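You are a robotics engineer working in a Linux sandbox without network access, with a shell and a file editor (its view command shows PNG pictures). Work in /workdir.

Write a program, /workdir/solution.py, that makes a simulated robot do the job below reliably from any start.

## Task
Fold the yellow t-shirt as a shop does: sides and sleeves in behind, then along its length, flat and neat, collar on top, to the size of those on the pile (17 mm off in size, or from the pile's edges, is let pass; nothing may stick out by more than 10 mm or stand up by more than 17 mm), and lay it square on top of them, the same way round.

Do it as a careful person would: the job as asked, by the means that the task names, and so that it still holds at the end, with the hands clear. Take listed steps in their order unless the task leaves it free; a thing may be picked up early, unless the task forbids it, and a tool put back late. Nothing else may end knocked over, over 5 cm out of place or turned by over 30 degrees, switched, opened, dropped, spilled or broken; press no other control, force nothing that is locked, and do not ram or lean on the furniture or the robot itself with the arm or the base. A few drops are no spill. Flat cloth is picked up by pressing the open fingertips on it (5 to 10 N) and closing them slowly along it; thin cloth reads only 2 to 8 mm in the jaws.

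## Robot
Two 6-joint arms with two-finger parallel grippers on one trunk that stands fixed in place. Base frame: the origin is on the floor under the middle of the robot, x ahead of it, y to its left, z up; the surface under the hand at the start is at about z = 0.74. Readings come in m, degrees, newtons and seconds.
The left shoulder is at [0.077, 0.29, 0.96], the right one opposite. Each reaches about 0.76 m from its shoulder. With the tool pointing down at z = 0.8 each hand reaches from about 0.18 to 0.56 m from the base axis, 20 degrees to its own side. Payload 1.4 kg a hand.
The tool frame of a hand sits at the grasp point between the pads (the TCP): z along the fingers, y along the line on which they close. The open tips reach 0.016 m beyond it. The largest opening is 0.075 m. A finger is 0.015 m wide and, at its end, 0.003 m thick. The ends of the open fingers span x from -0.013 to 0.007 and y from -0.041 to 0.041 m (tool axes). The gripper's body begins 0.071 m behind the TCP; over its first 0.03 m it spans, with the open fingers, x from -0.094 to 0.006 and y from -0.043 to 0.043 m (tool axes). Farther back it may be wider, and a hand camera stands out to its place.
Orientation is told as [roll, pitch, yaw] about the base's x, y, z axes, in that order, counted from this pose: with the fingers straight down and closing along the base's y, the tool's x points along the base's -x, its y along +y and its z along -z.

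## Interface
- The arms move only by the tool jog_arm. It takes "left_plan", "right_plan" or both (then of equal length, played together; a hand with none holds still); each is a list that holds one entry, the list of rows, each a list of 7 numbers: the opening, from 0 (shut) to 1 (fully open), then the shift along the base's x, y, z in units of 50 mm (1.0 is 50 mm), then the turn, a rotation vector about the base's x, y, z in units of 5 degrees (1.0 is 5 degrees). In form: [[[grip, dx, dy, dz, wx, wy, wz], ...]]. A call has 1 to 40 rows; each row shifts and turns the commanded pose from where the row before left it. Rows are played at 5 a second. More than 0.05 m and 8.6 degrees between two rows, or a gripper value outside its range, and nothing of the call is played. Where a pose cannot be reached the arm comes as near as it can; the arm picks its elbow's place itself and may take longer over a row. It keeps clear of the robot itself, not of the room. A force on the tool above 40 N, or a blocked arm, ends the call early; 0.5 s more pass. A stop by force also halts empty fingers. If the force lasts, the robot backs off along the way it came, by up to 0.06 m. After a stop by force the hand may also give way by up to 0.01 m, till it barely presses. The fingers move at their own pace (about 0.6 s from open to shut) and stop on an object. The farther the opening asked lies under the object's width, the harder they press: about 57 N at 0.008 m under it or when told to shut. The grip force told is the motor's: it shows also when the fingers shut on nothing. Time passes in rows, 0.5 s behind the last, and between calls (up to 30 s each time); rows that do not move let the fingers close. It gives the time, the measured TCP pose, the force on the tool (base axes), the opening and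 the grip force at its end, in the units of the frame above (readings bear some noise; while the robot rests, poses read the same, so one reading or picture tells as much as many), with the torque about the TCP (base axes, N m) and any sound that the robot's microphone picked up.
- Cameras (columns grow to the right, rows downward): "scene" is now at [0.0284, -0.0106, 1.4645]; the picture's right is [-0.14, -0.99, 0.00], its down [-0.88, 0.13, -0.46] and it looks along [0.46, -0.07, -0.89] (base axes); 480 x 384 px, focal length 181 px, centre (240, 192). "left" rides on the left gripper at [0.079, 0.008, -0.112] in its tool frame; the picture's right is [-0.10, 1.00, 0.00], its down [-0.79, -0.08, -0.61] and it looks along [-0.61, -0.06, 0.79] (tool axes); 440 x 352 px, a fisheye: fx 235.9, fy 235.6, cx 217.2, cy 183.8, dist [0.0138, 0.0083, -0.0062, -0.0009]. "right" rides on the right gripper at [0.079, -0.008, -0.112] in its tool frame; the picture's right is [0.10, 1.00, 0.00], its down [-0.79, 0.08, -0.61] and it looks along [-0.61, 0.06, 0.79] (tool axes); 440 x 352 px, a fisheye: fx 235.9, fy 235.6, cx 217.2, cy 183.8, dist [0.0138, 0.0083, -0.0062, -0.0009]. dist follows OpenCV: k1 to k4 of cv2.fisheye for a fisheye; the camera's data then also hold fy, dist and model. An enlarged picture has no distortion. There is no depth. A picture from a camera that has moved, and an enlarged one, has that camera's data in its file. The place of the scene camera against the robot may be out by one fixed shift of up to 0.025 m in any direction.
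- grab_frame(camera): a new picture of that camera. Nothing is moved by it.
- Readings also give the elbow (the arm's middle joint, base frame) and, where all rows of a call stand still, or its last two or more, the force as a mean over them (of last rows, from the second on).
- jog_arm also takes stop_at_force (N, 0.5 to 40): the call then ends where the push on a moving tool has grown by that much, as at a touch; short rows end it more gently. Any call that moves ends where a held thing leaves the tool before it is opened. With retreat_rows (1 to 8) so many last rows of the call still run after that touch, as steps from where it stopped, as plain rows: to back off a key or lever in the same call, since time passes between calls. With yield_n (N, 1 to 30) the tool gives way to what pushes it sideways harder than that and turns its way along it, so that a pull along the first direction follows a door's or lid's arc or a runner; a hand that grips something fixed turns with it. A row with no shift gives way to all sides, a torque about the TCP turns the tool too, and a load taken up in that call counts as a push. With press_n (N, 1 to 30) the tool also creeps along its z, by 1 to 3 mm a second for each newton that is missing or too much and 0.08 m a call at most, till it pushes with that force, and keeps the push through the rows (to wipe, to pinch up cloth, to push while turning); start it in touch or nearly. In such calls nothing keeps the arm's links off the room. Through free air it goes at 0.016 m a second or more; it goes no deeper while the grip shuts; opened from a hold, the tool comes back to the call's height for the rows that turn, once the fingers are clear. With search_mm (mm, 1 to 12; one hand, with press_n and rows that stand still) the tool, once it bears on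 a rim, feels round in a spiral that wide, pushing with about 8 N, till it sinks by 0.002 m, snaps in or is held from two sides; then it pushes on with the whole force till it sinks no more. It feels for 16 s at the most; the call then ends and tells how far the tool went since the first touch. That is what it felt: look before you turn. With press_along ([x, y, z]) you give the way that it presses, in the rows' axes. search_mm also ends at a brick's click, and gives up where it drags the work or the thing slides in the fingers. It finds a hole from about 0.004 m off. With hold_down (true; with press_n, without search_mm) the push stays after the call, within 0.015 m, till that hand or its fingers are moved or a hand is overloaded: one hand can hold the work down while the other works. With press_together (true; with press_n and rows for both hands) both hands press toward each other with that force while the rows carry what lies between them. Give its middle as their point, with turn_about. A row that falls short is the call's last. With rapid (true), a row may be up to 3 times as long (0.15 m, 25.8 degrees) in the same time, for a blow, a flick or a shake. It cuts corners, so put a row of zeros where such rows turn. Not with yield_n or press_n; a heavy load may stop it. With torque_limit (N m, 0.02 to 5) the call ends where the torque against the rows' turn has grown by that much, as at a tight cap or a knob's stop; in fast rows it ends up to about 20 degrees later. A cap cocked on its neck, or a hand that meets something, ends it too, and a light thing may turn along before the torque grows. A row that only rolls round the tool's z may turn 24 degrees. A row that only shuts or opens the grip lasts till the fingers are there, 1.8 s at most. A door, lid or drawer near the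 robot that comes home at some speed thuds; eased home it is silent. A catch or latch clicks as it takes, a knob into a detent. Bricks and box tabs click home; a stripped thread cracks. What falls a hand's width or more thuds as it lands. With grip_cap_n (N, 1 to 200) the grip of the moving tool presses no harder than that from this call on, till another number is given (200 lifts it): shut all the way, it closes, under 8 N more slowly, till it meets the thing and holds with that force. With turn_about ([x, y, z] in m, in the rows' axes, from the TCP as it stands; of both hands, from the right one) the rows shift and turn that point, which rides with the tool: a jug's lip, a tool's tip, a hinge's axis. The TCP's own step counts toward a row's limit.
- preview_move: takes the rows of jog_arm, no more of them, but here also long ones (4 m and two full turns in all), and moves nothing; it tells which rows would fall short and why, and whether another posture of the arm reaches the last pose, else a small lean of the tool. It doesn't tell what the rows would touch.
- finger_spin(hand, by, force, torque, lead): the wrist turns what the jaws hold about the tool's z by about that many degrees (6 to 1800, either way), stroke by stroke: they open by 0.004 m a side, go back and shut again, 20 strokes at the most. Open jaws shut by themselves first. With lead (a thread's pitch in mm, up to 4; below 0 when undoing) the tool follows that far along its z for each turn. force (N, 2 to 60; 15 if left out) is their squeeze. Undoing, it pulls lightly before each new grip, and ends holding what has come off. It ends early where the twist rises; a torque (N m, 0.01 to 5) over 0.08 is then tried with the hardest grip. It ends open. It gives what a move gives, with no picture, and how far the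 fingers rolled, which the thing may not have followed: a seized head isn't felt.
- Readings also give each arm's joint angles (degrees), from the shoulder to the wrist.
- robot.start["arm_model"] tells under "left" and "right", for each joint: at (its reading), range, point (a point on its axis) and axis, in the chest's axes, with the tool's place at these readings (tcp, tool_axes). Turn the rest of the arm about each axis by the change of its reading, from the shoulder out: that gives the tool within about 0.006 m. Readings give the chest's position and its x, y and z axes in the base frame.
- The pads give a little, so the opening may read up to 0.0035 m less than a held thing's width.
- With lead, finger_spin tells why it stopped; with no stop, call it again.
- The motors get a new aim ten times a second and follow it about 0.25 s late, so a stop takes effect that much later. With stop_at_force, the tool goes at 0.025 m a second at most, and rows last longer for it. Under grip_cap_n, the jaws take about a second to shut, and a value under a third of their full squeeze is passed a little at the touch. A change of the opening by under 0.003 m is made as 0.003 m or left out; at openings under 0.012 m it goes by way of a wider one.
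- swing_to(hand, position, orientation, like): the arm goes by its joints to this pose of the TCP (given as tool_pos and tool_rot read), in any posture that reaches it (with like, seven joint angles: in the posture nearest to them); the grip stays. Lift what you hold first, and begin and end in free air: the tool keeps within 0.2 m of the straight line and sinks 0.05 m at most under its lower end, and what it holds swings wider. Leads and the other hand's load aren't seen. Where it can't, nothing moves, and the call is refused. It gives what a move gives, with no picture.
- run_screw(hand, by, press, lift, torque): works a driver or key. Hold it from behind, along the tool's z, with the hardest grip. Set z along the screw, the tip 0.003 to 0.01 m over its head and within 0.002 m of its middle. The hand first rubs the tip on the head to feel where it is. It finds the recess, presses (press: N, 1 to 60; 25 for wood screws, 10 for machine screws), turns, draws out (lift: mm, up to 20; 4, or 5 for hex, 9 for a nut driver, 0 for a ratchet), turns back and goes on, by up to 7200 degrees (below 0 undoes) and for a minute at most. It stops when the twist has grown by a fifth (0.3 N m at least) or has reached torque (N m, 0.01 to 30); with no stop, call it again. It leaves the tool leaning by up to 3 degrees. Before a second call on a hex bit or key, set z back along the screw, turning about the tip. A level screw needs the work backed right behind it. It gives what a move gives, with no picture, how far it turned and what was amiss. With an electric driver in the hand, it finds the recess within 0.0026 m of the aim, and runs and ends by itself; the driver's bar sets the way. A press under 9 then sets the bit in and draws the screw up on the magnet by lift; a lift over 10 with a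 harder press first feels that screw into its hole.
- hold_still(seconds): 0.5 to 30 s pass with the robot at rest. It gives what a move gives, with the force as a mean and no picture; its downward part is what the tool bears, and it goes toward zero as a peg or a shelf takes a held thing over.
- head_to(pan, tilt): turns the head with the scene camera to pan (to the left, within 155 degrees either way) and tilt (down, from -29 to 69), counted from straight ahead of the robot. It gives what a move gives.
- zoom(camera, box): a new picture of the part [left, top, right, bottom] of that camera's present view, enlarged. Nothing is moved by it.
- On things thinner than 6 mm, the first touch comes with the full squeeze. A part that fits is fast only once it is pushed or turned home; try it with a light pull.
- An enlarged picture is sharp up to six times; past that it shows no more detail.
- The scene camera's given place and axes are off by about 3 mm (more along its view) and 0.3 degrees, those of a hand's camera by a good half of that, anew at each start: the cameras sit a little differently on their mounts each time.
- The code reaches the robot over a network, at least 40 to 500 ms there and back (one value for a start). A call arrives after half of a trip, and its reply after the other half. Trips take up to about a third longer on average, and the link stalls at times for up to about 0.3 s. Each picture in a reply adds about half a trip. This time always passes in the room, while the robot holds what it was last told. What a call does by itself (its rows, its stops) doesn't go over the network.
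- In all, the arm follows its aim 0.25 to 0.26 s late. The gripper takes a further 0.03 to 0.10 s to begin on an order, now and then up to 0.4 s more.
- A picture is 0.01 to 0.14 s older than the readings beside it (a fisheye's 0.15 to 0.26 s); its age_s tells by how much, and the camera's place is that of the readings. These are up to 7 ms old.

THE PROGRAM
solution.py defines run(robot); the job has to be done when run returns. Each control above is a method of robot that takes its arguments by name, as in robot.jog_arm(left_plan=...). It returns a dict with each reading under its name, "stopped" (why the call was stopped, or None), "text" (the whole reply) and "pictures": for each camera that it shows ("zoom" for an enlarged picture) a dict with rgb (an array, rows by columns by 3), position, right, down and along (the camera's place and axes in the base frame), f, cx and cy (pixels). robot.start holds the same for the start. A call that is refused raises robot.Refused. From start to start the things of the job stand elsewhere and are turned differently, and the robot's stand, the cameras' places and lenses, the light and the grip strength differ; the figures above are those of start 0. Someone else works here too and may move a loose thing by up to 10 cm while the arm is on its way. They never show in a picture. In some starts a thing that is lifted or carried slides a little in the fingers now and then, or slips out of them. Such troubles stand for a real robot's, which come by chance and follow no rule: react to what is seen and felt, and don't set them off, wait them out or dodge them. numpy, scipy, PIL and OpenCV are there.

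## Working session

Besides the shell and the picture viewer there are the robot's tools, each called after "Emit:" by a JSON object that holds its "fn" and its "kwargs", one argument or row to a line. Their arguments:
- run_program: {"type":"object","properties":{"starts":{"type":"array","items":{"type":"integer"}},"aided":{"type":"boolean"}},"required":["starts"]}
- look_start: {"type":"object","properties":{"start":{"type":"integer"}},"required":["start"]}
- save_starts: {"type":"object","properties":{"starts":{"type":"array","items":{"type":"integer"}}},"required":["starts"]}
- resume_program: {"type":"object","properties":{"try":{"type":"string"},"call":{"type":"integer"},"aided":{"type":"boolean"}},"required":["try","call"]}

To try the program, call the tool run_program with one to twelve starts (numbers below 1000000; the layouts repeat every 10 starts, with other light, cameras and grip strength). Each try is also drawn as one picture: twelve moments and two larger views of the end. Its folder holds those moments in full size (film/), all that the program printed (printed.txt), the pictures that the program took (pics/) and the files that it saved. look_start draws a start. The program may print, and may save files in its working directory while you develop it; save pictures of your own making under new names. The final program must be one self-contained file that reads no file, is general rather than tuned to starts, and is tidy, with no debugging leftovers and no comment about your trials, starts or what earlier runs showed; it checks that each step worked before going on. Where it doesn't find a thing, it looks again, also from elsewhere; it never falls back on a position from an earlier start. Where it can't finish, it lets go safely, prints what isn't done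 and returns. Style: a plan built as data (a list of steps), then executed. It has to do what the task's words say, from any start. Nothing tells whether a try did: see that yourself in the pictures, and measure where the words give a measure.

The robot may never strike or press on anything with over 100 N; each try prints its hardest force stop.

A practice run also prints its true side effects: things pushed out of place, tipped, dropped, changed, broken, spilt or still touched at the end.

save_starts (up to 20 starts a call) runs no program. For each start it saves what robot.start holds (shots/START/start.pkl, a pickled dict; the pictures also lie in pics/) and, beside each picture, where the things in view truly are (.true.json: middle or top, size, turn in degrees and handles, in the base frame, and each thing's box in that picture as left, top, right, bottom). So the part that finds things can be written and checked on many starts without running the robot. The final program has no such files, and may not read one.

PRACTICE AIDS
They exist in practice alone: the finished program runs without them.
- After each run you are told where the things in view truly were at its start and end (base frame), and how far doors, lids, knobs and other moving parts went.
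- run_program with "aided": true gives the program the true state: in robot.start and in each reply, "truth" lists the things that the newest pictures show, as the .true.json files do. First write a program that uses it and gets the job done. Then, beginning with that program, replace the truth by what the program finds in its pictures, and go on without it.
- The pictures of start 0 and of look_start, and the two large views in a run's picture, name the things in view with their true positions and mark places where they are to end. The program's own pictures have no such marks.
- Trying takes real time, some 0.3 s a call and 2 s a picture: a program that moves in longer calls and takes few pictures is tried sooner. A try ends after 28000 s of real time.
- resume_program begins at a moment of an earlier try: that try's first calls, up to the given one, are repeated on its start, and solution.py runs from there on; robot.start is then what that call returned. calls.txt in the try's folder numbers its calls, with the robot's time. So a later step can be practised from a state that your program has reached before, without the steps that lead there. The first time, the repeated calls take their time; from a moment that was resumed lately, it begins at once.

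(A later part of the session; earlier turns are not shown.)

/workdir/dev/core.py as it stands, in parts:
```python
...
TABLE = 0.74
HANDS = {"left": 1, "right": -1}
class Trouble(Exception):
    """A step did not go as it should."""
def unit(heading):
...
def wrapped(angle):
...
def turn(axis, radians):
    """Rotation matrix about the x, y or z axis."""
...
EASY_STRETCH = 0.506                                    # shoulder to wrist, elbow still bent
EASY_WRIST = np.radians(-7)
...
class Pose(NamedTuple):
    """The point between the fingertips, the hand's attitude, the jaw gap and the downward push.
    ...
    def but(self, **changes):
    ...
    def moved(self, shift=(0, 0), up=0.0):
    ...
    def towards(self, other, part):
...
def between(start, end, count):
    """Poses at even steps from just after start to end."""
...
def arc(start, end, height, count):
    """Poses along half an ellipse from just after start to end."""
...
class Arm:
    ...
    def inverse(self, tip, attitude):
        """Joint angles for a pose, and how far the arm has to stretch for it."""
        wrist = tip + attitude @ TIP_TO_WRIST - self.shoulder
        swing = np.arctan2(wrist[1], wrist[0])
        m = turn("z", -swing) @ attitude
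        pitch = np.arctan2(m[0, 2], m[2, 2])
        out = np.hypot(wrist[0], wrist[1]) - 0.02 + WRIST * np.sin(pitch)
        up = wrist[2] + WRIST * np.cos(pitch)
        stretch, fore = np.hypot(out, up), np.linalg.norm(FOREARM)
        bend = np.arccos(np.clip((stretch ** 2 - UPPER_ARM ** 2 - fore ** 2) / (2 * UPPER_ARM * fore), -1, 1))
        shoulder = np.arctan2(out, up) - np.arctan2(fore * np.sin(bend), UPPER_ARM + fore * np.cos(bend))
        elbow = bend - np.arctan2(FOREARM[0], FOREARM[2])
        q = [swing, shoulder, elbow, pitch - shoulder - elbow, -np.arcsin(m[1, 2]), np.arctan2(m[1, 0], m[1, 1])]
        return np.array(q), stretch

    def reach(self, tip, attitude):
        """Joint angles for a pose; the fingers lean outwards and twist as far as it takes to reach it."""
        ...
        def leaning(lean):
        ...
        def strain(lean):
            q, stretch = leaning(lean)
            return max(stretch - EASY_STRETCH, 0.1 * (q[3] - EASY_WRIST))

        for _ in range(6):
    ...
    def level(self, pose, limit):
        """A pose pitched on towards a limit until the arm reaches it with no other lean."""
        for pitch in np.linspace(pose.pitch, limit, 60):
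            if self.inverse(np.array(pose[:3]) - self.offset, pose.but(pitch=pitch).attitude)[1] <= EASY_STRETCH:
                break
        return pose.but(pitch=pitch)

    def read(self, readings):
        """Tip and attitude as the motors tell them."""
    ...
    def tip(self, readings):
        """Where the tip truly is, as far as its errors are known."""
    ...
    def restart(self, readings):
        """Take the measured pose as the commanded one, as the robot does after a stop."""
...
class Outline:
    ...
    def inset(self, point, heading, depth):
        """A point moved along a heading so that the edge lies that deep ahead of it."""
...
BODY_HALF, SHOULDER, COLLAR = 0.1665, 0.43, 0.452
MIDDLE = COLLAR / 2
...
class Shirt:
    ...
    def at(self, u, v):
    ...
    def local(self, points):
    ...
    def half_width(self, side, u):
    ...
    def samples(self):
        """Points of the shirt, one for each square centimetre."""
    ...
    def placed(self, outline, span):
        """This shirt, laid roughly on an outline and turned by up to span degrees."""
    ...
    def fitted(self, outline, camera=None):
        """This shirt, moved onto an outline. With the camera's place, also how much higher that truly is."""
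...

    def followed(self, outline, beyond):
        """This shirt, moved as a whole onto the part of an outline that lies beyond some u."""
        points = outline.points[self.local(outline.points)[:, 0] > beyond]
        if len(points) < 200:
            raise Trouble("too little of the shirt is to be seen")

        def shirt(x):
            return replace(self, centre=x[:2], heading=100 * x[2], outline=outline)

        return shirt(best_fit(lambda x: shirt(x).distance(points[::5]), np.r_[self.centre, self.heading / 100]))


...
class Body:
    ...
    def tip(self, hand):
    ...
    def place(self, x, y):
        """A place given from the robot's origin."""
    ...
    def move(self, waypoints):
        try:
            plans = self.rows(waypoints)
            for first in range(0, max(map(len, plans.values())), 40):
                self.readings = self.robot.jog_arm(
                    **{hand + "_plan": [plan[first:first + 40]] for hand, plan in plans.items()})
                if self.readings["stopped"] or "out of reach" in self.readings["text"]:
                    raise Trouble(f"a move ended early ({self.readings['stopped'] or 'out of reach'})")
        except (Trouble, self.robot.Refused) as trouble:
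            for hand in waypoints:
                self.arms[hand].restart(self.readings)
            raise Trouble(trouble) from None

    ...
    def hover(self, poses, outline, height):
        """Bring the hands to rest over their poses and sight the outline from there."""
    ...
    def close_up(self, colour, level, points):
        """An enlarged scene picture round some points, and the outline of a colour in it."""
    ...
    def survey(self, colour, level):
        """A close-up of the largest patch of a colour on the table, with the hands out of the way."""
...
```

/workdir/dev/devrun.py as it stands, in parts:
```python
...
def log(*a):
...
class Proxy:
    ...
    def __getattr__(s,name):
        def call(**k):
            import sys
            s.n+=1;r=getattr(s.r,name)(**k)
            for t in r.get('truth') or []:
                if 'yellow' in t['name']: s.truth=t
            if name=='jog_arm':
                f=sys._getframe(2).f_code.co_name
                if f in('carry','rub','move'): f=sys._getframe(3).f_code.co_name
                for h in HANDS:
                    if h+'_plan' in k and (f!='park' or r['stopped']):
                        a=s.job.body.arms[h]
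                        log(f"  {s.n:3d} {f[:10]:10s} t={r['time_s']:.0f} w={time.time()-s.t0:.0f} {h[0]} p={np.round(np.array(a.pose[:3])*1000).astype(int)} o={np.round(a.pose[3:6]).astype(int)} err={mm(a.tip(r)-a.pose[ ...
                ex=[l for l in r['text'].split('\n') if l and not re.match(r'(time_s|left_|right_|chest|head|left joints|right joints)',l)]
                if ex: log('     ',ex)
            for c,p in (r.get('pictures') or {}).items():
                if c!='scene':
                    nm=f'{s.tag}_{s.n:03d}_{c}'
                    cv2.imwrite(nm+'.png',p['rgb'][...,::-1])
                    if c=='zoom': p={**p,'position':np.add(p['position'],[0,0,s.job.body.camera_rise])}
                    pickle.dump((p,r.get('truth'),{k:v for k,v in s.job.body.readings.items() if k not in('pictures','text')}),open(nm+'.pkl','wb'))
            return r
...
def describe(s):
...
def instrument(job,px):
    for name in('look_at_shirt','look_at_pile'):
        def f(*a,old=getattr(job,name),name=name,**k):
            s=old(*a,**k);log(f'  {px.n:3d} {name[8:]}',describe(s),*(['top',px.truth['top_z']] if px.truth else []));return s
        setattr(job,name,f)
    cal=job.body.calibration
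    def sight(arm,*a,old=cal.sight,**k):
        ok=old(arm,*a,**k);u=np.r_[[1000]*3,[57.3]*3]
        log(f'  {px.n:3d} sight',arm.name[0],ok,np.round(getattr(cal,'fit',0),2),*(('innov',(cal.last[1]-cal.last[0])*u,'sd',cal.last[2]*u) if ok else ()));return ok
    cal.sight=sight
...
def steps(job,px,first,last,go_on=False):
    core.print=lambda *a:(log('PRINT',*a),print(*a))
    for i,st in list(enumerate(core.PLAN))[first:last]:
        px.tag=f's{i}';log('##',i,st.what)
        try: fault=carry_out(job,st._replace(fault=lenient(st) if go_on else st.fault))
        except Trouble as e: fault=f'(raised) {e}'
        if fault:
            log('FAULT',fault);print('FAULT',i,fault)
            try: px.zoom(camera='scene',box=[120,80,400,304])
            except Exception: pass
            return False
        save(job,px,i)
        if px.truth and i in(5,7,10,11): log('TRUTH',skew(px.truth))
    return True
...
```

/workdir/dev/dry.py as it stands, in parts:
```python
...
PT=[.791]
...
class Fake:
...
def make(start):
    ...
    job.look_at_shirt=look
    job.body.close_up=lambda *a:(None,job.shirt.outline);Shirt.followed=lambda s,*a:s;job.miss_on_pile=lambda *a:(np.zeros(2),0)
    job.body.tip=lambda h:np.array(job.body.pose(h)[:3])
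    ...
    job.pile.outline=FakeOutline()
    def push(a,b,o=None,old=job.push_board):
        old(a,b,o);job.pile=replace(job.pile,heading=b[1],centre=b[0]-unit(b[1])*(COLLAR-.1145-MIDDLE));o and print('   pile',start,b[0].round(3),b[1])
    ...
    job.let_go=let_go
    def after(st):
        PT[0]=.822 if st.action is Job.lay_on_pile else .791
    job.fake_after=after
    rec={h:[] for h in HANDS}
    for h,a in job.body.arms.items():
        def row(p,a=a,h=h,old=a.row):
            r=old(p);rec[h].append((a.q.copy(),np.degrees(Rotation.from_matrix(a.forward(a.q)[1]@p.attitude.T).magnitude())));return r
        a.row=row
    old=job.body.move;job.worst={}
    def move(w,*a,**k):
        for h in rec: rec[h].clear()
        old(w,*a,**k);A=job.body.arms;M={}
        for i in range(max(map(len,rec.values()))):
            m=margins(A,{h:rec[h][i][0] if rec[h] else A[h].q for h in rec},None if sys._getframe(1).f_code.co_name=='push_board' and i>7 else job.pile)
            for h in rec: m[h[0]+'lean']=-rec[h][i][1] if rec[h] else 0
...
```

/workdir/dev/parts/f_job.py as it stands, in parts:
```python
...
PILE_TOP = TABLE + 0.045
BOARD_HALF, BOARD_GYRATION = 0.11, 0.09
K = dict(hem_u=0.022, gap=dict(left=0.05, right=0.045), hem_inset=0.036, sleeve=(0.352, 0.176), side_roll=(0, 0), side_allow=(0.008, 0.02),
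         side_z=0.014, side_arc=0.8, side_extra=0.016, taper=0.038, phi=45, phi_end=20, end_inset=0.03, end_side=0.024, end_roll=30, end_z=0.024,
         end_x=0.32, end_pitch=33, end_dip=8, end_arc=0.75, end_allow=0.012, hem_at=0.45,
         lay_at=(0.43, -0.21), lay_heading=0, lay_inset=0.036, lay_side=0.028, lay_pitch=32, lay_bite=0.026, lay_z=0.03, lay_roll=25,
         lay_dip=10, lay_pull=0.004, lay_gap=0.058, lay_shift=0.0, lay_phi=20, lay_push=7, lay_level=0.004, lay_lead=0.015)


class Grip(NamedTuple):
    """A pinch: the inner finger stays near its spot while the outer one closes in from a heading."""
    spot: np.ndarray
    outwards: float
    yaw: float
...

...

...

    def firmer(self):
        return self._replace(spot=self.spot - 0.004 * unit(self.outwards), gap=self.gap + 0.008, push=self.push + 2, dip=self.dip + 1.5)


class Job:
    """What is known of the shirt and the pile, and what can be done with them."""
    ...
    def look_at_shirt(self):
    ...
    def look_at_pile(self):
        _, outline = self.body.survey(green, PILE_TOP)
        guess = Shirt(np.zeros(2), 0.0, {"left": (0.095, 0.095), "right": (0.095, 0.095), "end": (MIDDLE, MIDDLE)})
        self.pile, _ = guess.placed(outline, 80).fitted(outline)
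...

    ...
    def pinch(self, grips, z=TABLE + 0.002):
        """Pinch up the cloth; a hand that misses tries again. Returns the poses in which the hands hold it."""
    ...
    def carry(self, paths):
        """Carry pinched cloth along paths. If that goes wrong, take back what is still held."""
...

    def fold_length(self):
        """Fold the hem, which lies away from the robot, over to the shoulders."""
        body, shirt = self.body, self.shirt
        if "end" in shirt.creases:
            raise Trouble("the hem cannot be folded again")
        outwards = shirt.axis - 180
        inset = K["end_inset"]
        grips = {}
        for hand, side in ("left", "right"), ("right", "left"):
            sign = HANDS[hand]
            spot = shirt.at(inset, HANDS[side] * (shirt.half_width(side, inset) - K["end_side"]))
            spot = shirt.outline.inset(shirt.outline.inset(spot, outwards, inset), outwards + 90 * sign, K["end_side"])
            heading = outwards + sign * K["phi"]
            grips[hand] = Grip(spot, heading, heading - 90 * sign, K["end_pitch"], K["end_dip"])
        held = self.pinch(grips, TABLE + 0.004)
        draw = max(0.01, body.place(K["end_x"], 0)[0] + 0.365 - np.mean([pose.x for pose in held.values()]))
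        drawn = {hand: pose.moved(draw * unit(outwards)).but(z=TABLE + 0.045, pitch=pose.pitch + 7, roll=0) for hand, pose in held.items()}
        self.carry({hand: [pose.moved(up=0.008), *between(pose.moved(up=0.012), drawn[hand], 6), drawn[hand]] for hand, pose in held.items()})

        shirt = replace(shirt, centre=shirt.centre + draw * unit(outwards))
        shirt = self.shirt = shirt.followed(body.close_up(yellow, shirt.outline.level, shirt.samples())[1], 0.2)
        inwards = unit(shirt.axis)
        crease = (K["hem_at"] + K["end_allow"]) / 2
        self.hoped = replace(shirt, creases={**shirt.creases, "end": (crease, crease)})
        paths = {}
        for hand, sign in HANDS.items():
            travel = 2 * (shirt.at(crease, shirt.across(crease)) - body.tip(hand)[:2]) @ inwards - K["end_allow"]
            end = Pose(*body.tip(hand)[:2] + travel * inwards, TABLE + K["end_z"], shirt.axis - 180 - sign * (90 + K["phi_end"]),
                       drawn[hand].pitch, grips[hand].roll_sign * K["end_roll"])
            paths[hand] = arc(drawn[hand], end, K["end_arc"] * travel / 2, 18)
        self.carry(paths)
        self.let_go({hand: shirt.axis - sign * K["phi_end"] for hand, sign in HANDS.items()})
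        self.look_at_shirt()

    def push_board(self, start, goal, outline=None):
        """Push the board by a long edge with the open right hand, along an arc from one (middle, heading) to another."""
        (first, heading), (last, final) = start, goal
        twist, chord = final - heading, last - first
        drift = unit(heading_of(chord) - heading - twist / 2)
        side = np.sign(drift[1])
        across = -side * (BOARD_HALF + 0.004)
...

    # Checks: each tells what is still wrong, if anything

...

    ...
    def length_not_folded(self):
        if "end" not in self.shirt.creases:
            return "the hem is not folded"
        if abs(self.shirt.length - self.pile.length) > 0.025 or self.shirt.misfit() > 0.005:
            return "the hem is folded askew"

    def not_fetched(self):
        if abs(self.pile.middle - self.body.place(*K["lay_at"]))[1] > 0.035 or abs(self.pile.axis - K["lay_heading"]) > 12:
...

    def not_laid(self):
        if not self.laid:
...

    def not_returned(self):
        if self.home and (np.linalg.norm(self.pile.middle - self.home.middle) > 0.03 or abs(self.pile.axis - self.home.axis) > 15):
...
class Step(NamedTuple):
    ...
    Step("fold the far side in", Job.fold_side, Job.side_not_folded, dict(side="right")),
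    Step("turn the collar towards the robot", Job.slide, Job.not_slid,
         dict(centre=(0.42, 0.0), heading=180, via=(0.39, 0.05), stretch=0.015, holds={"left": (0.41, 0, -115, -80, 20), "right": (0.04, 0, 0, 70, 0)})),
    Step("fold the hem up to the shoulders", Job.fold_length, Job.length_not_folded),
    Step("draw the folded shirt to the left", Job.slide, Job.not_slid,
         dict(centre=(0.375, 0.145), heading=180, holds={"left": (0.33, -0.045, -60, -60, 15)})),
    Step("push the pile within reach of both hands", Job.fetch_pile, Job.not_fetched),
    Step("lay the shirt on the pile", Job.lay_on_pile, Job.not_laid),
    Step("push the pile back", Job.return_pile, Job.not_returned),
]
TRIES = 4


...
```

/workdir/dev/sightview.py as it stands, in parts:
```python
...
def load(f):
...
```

View /workdir/dev/m.png

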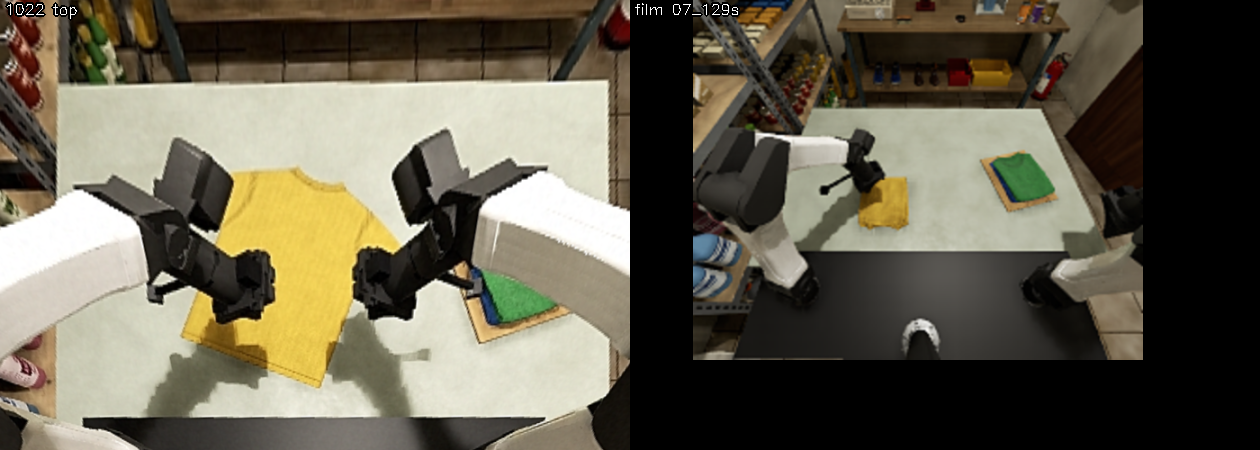

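```bash
cd /workdir && python - <<'E'
def sub(f,a,b):
    s=open(f).read();assert s.count(a)==1,(f,a,s.count(a));open(f,'w').write(s.replace(a,b))
f='/workdir/dev/parts/f_job.py'
s=open(f).read()
a=s.index('    def fold_length');b=s.index('    # Checks: each')
s=s[:a]+'''    def fold_length(self):
        """Fold the shoulders, which lie towards the robot, over to the hem; the collar comes to lie on top."""
        shirt = self.shirt
        if "end" in shirt.creases:
            raise Trouble("the shirt cannot be folded along its length again")
        grips = {}
        for hand, side in ("left", "right"), ("right", "left"):
            sign = HANDS[hand]
            spot = shirt.at(K["end_u"], HANDS[side] * (shirt.half_width(side, K["end_u"]) - K["end_side"]))
            heading = shirt.axis - sign * K["phi"]
            grips[hand] = Grip(shirt.outline.inset(spot, shirt.axis - 90 * sign, K["end_side"]), heading,
                               wrapped(heading + 90 * sign), K["end_pitch"], K["end_dip"], K["end_gap"])
        held = self.pinch(grips, TABLE + 0.004)
        shirt = self.shirt = shirt.followed(self.body.close_up(yellow, shirt.outline.level, shirt.samples())[1], 0.2)
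        axis, crease = shirt.axis - 180, K["hem_at"] / 2
        self.hoped = replace(shirt, heading=shirt.heading - 180,
                             creases={"left": shirt.creases["right"], "right": shirt.creases["left"], "end": (crease, crease)})
        paths = {}
        for hand, pose in held.items():
            sign = HANDS[hand]
            travel = 2 * (shirt.at(crease, shirt.across(crease)) - pose.xy) @ unit(axis)
            end = Pose(*pose.xy + travel * unit(axis) + K["end_pull"] * sign * unit(axis + 90), TABLE + K["end_z"],
                       axis - sign * (90 - K["phi_end"]), K["end_pitch"], -sign * K["end_roll"])
            paths[hand] = [pose.moved(up=0.008), *arc(pose.moved(up=0.015), end, K["end_arc"] * travel / 2, 18)]
        self.carry(paths)
        self.let_go({hand: axis + sign * K["phi_end"] for hand, sign in HANDS.items()})
        self.look_at_shirt()

    def station(self, goal):
        """The middle and the heading of the pile at a goal (x, y, heading), or with no goal where it first stood."""
        return (self.body.place(*goal[:2]), goal[2]) if goal else (self.home.middle, self.home.axis)

    def push_pile(self, goal=None):
        """Push the pile's board by a long edge with the open right hand, along an arc towards a goal."""
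        pile = self.look_at_pile()
        self.home = self.home or pile
        middle, heading = self.station(goal)
        twist, square = heading - pile.axis, (heading + pile.axis) / 2
        along, across = np.array([unit(square), unit(square + 90)]) @ (middle - pile.middle)
        side, along = np.sign(across), np.clip(along, -0.4 * abs(across), 0.4 * abs(across))
        chord = along * unit(square) + across * unit(square + 90)
        edge = -side * (BOARD_HALF + 0.004)
        contact = np.clip((BOARD_GYRATION ** 2 * np.radians(twist) + edge * along) / across, -0.08, 0.08) + 0.004

        def fingers(part, clear=0.0):
            swing = np.radians(twist) / 2
            way = part * np.sinc(part * swing / np.pi) / np.sinc(swing / np.pi)
            now = pile.axis + part * twist
            xy = pile.middle + way * turn("z", (part - 1) * swing)[:2, :2] @ chord + contact * unit(now) + (edge - side * clear) * unit(now + 90)
            return self.body.arms["right"].level(Pose(*xy, TABLE + 0.002, now - 90 * side, -10, gap=K["push_gap"]), 2 if self.laid else 20)

        before = fingers(0, 0.028)
        self.body.hover({"right": before}, None if self.laid else pile.outline, 0.1)
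        path = [fingers(part) for part in np.linspace(0, 1, 3 + int(np.linalg.norm(chord) / 0.012))]
        self.body.move({"right": [*(before.moved(up=up) for up in (0.03, 0.015, 0.006, 0)), fingers(0, 0.018), fingers(0, 0.009),
                                  *path, path[-1], fingers(1, 0.02), fingers(1, 0.025).moved(up=0.1)]})
        self.look_at_pile()

    def miss_on_pile(self, hands):
        """How far short of the pile's collar the held shirt's collar lies, and how far the shirt is turned against the pile."""
        pile = self.pile
        _, outline = self.body.close_up(deep_yellow, PILE_TOP + 0.025, np.vstack([pile.samples(), pile.samples() + 0.05 * unit(pile.axis)]))
        axes = np.array([unit(pile.axis), unit(pile.axis + 90)])
        along, across = axes @ (outline.points - pile.middle).T
        collar = np.percentile(along, 98) if len(along) else 0.0
        sides = across[np.abs(collar - along - 0.06) < 0.025]
        if len(sides) < 50:
            raise Trouble("the shirt did not come up on the pile")
        self.miss = collar, np.percentile(sides, [15, 85]), axes @ (hands - pile.middle)
        return collar, np.percentile(sides, [15, 85]).mean()

    def lay_on_pile(self):
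        """Pull the packet by its fold up over the pile's far edge, and along until it lies square on top."""
        if self.laid:
            raise Trouble("the shirt cannot be laid again")
        pile, shirt = self.look_at_pile(), self.look_at_shirt()
        outwards = shirt.axis + 180
        grips = {}
        for hand, sign in HANDS.items():
            u = shirt.end(sign * 0.07) + K["lay_inset"]
            spot = shirt.at(u, sign * (shirt.half_width(hand, u) - K["lay_side"]))
            spot = shirt.outline.inset(shirt.outline.inset(spot, outwards, K["lay_inset"]), shirt.axis + 90 * sign, K["lay_side"])
            grips[hand] = Grip(spot, outwards, shirt.axis - 90 * sign, K["lay_pitch"], K["lay_dip"], K["lay_gap"])
        held = self.pinch(grips, TABLE + 0.004)
        across = {hand: (pose.xy - shirt.middle) @ unit(shirt.axis + 90) + K["lay_pull"] * HANDS[hand] for hand, pose in held.items()}

        def over(hand, along, up, twist=0.0):
            """The pose of a hand with the grips' line that far along the pile from its middle."""
            xy = pile.middle + along * unit(pile.axis) + across[hand] * unit(pile.axis + twist + 90)
            return Pose(*xy, PILE_TOP + up, pile.axis + twist - 90 * HANDS[hand], K["lay_pitch"], K["lay_roll"] * HANDS[hand])

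        last = K["lay_bite"] - shirt.length / 2
        paths = {}
        for hand, pose in held.items():
            rim, short = over(hand, pile.length / 2 + 0.01, K["lay_high"]), over(hand, last + 0.04, K["lay_z"] + 0.01)
            paths[hand] = [pose.moved(up=0.01), *between(pose.moved(up=0.02), rim.towards(pose, 0.6).but(z=rim.z - 0.02), 4),
                           *between(rim.towards(pose, 0.6).but(z=rim.z - 0.02), rim, 3), *between(rim, short, 16)]
        self.carry(paths)
        collar, aside = self.miss_on_pile(np.mean([self.body.tip(hand)[:2] for hand in HANDS], axis=0))
        rest = (collar + last + 0.04 - K["lay_bite"]) / 2
        twist = np.clip(-np.degrees(aside / 0.15), -6, 6) * K["lay_twist"]
        self.carry({hand: between(self.body.pose(hand), over(hand, last + 0.04 - rest, K["lay_z"], twist), 6) for hand in HANDS})
        self.laid = True
        self.let_go({hand: pile.axis + 180 for hand in HANDS})
        self.look_at_shirt()

'''+s[b:]
a=s.index('    def not_fetched');b=s.index('    def not_laid')
s=s[:a]+'''    def not_pushed(self, goal=None):
        if goal or self.home:
            middle, heading = self.station(goal)
            if np.linalg.norm(self.pile.middle - middle) > 0.035 or abs(self.pile.axis - heading) > 15:
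                return "the pile does not stand where it should"

'''+s[b:]
a=s.index('    def not_returned');b=s.index('\n# -----',a)
s=s[:a].rstrip()+'\n\n'+s[b:]
a=s.index('    Step("turn the collar');b=s.index(']\nTRIES')
s=s[:a]+'''    Step("turn the collar towards the robot", Job.slide, Job.not_slid,
         dict(centre=(0.445, 0.0), heading=180, via=(0.4, 0.05), stretch=0.015, holds={"left": (0.41, 0, -115, -80, 20), "right": (0.055, 0, 0, 70, 0)})),
    Step("fold the shoulders over to the hem", Job.fold_length, Job.length_not_folded),
    Step("make room for the pile", Job.slide, Job.not_slid,
         dict(centre=(0.655, 0.0), heading=0, holds={"left": (0.31, 0.06, -60, -60, 32), "right": (0.31, -0.06, 60, 60, 32)})),
    Step("push the pile half way to the shirt", Job.push_pile, Job.not_pushed, dict(goal=(0.395, -0.22, 22))),
    Step("push the pile in front of the shirt", Job.push_pile, Job.not_pushed, dict(goal=(0.36, 0.0, 0))),
    Step("pull the shirt onto the pile", Job.lay_on_pile, Job.not_laid),
    Step("push the pile half way back", Job.push_pile, Job.not_pushed, dict(goal=(0.41, -0.22, 22))),
    Step("push the pile back into its place", Job.push_pile, Job.not_pushed),
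'''+s[b:]
a=s.index('K = dict');b=s.index('\n\n\nclass Grip')
s=s[:a]+'''K = dict(hem_u=0.022, gap=dict(left=0.05, right=0.045), hem_inset=0.036, sleeve=(0.352, 0.176), side_roll=(0, 0), side_allow=(0.008, 0.02),
         side_z=0.014, side_arc=0.8, side_extra=0.01, taper=0.012,
         phi=35, phi_end=35, end_u=0.402, end_side=0.03, end_roll=25, end_z=0.022, end_pitch=33, end_dip=7, end_gap=0.052, end_arc=0.75, hem_at=0.44, end_pull=0.0,
         lay_inset=0.03, lay_side=0.028, lay_pitch=32, lay_bite=0.016, lay_z=0.032, lay_high=0.065, lay_roll=20,
         lay_dip=6, lay_pull=0.004, lay_gap=0.05, lay_twist=1.0, push_gap=0.06)'''+s[b:]
open(f,'w').write(s)
sub(f,'''        _, outline = self.body.survey(green, PILE_TOP)
''','''        _, outline = self.body.survey(*((deep_yellow, PILE_TOP + 0.022) if self.laid else (green, PILE_TOP)))
''')
sub(f,'return "the hem is not folded"','return "the shirt is not folded along its length"')
sub(f,'return "the hem is folded askew"','return "the shirt is folded askew along its length"')
sub(f,"return self._replace(spot=self.spot - 0.004 * unit(self.outwards), gap=self.gap + 0.008, push=self.push + 2, dip=self.dip + 1.5)",
      "return self._replace(spot=self.spot - 0.004 * unit(self.outwards), gap=self.gap + 0.008, push=self.push + 1)")
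f='/workdir/dev/parts/c_see.py'
sub(f,'''    def followed(self, outline, beyond):
        """This shirt, moved as a whole onto the part of an outline that lies beyond some u."""
        points = outline.points[self.local(outline.points)[:, 0] > beyond]''','''    def followed(self, outline, below):
        """This shirt, moved as a whole onto the part of an outline that lies below some u."""
        points = outline.points[self.local(outline.points)[:, 0] < below]''')
f='/workdir/dev/parts/e_body.py'
sub(f,'''            for hand in waypoints:
                self.arms[hand].restart(self.readings)
''','''            for arm in self.arms.values():
                arm.restart(self.readings)
''')
f='/workdir/dev/parts/b_arm.py'
sub(f,'''        """Joint angles for a pose, and how far the arm has to stretch for it."""''','''        """Joint angles for a pose, and how far it strains the arm beyond its easy reach."""''')
sub(f,"        return np.array(q), stretch\n","        return np.array(q), max(stretch - EASY_STRETCH, 0.1 * (q[3] - EASY_WRIST))\n")
sub(f,'''            q, stretch = leaning(lean)
            return max(stretch - EASY_STRETCH, 0.1 * (q[3] - EASY_WRIST))
''','''            return leaning(lean)[1]
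''')
sub(f,"pose.but(pitch=pitch).attitude)[1] <= EASY_STRETCH:","pose.but(pitch=pitch).attitude)[1] <= 0:")
f='/workdir/dev/dry.py'
s=open(f).read()
a=s.index('    def push(a,b');b=s.index('    rec={h:[]')
s=s[:a]+'''    def after(st):
        if st.action is Job.fold_length:
            job.shirt.centre=job.at-[.402-MIDDLE,0];print('   fold end',job.at.round(3)) if job.verbose else 0
        if st.action is Job.push_pile:
            m,h=job.station(st.settings.get('goal'));job.pile=replace(job.pile,heading=h,centre=m-unit(h)*(COLLAR-.1145-MIDDLE))
        if st.action is Job.lay_on_pile: PT[0]=.826
        if st.action is Job.smooth: PT[0]=.791
    def let_go(a,old=job.let_go):
        job.at=np.mean([job.body.pose(h).xy for h in HANDS],0);old(a)
    job.let_go=let_go
    job.fake_after=after
'''+s[b:]
s=s.replace("job.miss_on_pile=lambda *a:(np.zeros(2),0)","job.miss_on_pile=lambda *a:(.155,0)").replace("=='push_board'","=='push_pile'")
open(f,'w').write(s)
f='/workdir/dev/devrun.py'
sub(f,"    cal=job.body.calibration\n","""    def miss(*a,old=job.miss_on_pile):
        r=old(*a);log(f'  {px.n:3d} miss collar,sides,hands',*map(mm,job.miss));return r
    job.miss_on_pile=miss
    cal=job.body.calibration
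""")
sub(f,"if px.truth and i in(5,7,10,11)","if px.truth and i in(5,7,8,11,13)")
sub(f,"ex=[l for l in r['text'].split('\\n') if l and not re.match(r'(time_s|","ex=[l for l in r['text'].split('\\n') if l and not re.match(r'(stops so|time_s|")
E
python dev/dry.py '[4]' | sed -n '/^turn the collar/,/^turn the shirt across the table :/p' | grep -v park; python dev/dry.py 'range(10)' | tail -9
python - <<'E'
import sys,pickle,time;sys.path.insert(0,'/workdir/dev')
import core
from core import *
from devrun import describe
for i in (14,18,21,11):
    S=pickle.load(open(f'/workdir/runs/029_start10{i}/state_5.pkl','rb'))['job']['shirt']
    G=replace(S,heading=90,creases={'left':(.078,.097),'right':(.078,.097)}).placed(S.outline,60)
    t=time.time();a=G.fitted(S.outline)[0];print(i,round(time.time()-t,2),describe(a));a=a.fitted(S.outline)[0];print('   again',describe(a))
E
```

```text
turn the collar towards the robot 77
     hover        n= 21 lJ6=9@15
     rub          n= 26 lplate=33@15 lJ6=9@0 rlean=-35@19
fold the shoulders over to the hem 93
     hover        n= 21 
     pinch        n= 16 lplate=15@5 rplate=15@5
     carry        n= 19 lplate=32@0 ltable=12@18 rplate=32@0 rtable=12@18 llean=-19@18 rlean=-19@18
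     let_go       n=  7 ltable=10@3 rtable=10@3 llean=-27@6 rlean=-27@6
   fold end [0.635 0.   ]
make room for the pile 114
     hover        n= 17 hands=19@13
     rub          n= 13 hands=19@2 llean=-5@12 rlean=-5@12
push the pile half way to the shirt 126
     hover        n= 17 rlean=-7@13
     push_pile    n= 31 rlean=-2@0
push the pile in front of the shirt 140
     hover        n= 13 
     push_pile    n= 33 rJ6=7@27
pull the shirt onto the pile 154
     hover        n= 16 
     pinch        n= 16 lpile=20@10 rpile=20@10
     carry        n= 24 lpile=32@0 rpile=32@0
     carry        n=  6 lplate=26@5 rplate=26@5
     let_go       n=  7 lplate=22@3 rplate=22@3
push the pile half way back 176
     hover        n= 19 rlean=-14@15
     push_pile    n= 33 rpile=2@7 rlean=-9@0
push the pile back into its place 192
     hover        n= 18 
     push_pile    n= 30 rpile=18@7
turn the shirt across the table : llean=-14#4 rlean=-23#4
turn the collar towards the robot : lplate=33#4 lJ6=9#4 rlean=-37#4
fold the shoulders over to the hem : lplate=15#4 ltable=10#4 rplate=15#4 rtable=10#4 llean=-29#4 rlean=-29#4
make room for the pile : hands=19#4 llean=-9#4 rlean=-9#4
push the pile half way to the shirt : rlean=-7#4
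push the pile in front of the shirt : rJ6=7#4
pull the shirt onto the pile : lplate=22#4 lpile=20#4 rplate=22#4 rpile=20#4
push the pile half way back : rpile=2#4 rlean=-14#4
push the pile back into its place : rpile=18#4
time 207.10000000000002
turn the collar towards the robot : lplate=33#0 lJ6=9#0 rlean=-37#0
fold the shoulders over to the hem : lplate=15#0 ltable=10#0 rplate=15#0 rpile=12#1 rtable=10#0 llean=-29#1 rlean=-29#1
make room for the pile : rpile=30#1 hands=19#0 llean=-9#0 rlean=-9#0
push the pile half way to the shirt : rpile=4#9 rJ4=12#8 rlean=-12#9
push the pile in front of the shirt : rJ6=7#0
pull the shirt onto the pile : lplate=22#0 lpile=20#0 rplate=22#0 rpile=20#0
push the pile half way back : rpile=2#0 rlean=-14#0
push the pile back into its place : rpile=18#9 rJ6=6#9 rJ4=12#7 rlean=-7#7
time 208.9
14 0.24 c=[360.5  48.1] h=89.4 ax=89.8 left=[ 73.6 101.1] right=[66.6 88.2] W=166 L=452 res=4.4 out=15.7 in=-8.0
   again c=[360.5  48.1] h=89.4 ax=89.8 left=[ 73.6 101.1] right=[66.6 88.2] W=166 L=452 res=4.4 out=15.7 in=-8.0
18 0.21 c=[374.   57.3] h=89.2 ax=92.2 left=[ 84.5 118.4] right=[81.9 70.1] W=178 L=452 res=2.0 out=4.8 in=-15.6
   again c=[374.   57.3] h=89.2 ax=92.2 left=[ 84.5 118.4] right=[81.9 70.1] W=178 L=452 res=2.0 out=4.8 in=-15.6
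21 0.16 c=[402.   45.1] h=86.0 ax=89.2 left=[100.  113.3] right=[65.6 30.3] W=154 L=452 res=3.9 out=7.5 in=-28.6
   again c=[402.2  45. ] h=86.0 ax=89.1 left=[ 99.9 113.7] right=[65.5 32. ] W=155 L=452 res=3.6 out=5.7 in=-28.7
11 0.18 c=[377.7  58.2] h=83.7 ax=86.9 left=[ 86.8 110.3] right=[78.1 53.6] W=164 L=452 res=2.4 out=4.5 in=-37.7
   again c=[377.8  58.2] h=83.7 ax=86.9 left=[ 86.8 110.4] right=[78.1 53.5] W=164 L=452 res=2.4 out=4.6 in=-37.7
```

```bash
cd /workdir; ls dev dev/parts runs | head -120; wc -l dev/parts/*.py
```

```text
dev:
__pycache__
an1.py
an2.py
an3.py
an4.py
arm0.py
arm1.py
build.py
col.py
core.py
devrun.py
dry.py
fitview.py
kin.py
lib0.py
lib1.py
lib2.py
m.png
m1.png
mont.py
old_lay_fold_edge.txt
om.py
ortho.py
parts
parts_027
sightview.py
ticket
vis0.py

dev/parts:
a_head.py
b_arm.py
c_see.py
d_cal.py
e_body.py
f_job.py

runs:
002_start1
003_start0
004_start0
005_start16
005_start26
005_start36
005_start6
006_start0
006_start1
006_start12
006_start15
006_start4
006_start6
006_start7
006_start8
007_start1
007_start11
007_start14
007_start21
007_start24
007_start34
007_start37
007_start4
007_start43
007_start44
007_start54
007_start56
008_start14
008_start24
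008_start34
008_start4
009_start3
009_start8
010_start104
010_start204
010_start4
011_start4
012_start104
012_start204
012_start304
012_start4
012_start404
012_start504
013_start100
013_start207
013_start4
014_start100
015_start4
016_start4
017_start100
018_start100
019_start100
020_start100
021_start100
022_start100
023_start100
024_start100
025_start100
026_start100
027_start1000
027_start1001
027_start1002
027_start1003
027_start1004
027_start1005
027_start1006
027_start1007
027_start1008
027_start1009
028_start1000
029_start1010
029_start1011
029_start1012
029_start1013
029_start1014
029_start1015
029_start1016
029_start1017
029_start1018
029_start1019
029_start1020
   42 dev/parts/a_head.py
  167 dev/parts/b_arm.py
  212 dev/parts/c_see.py
   87 dev/parts/d_cal.py
  113 dev/parts/e_body.py
  419 dev/parts/f_job.py
 1040 total
```

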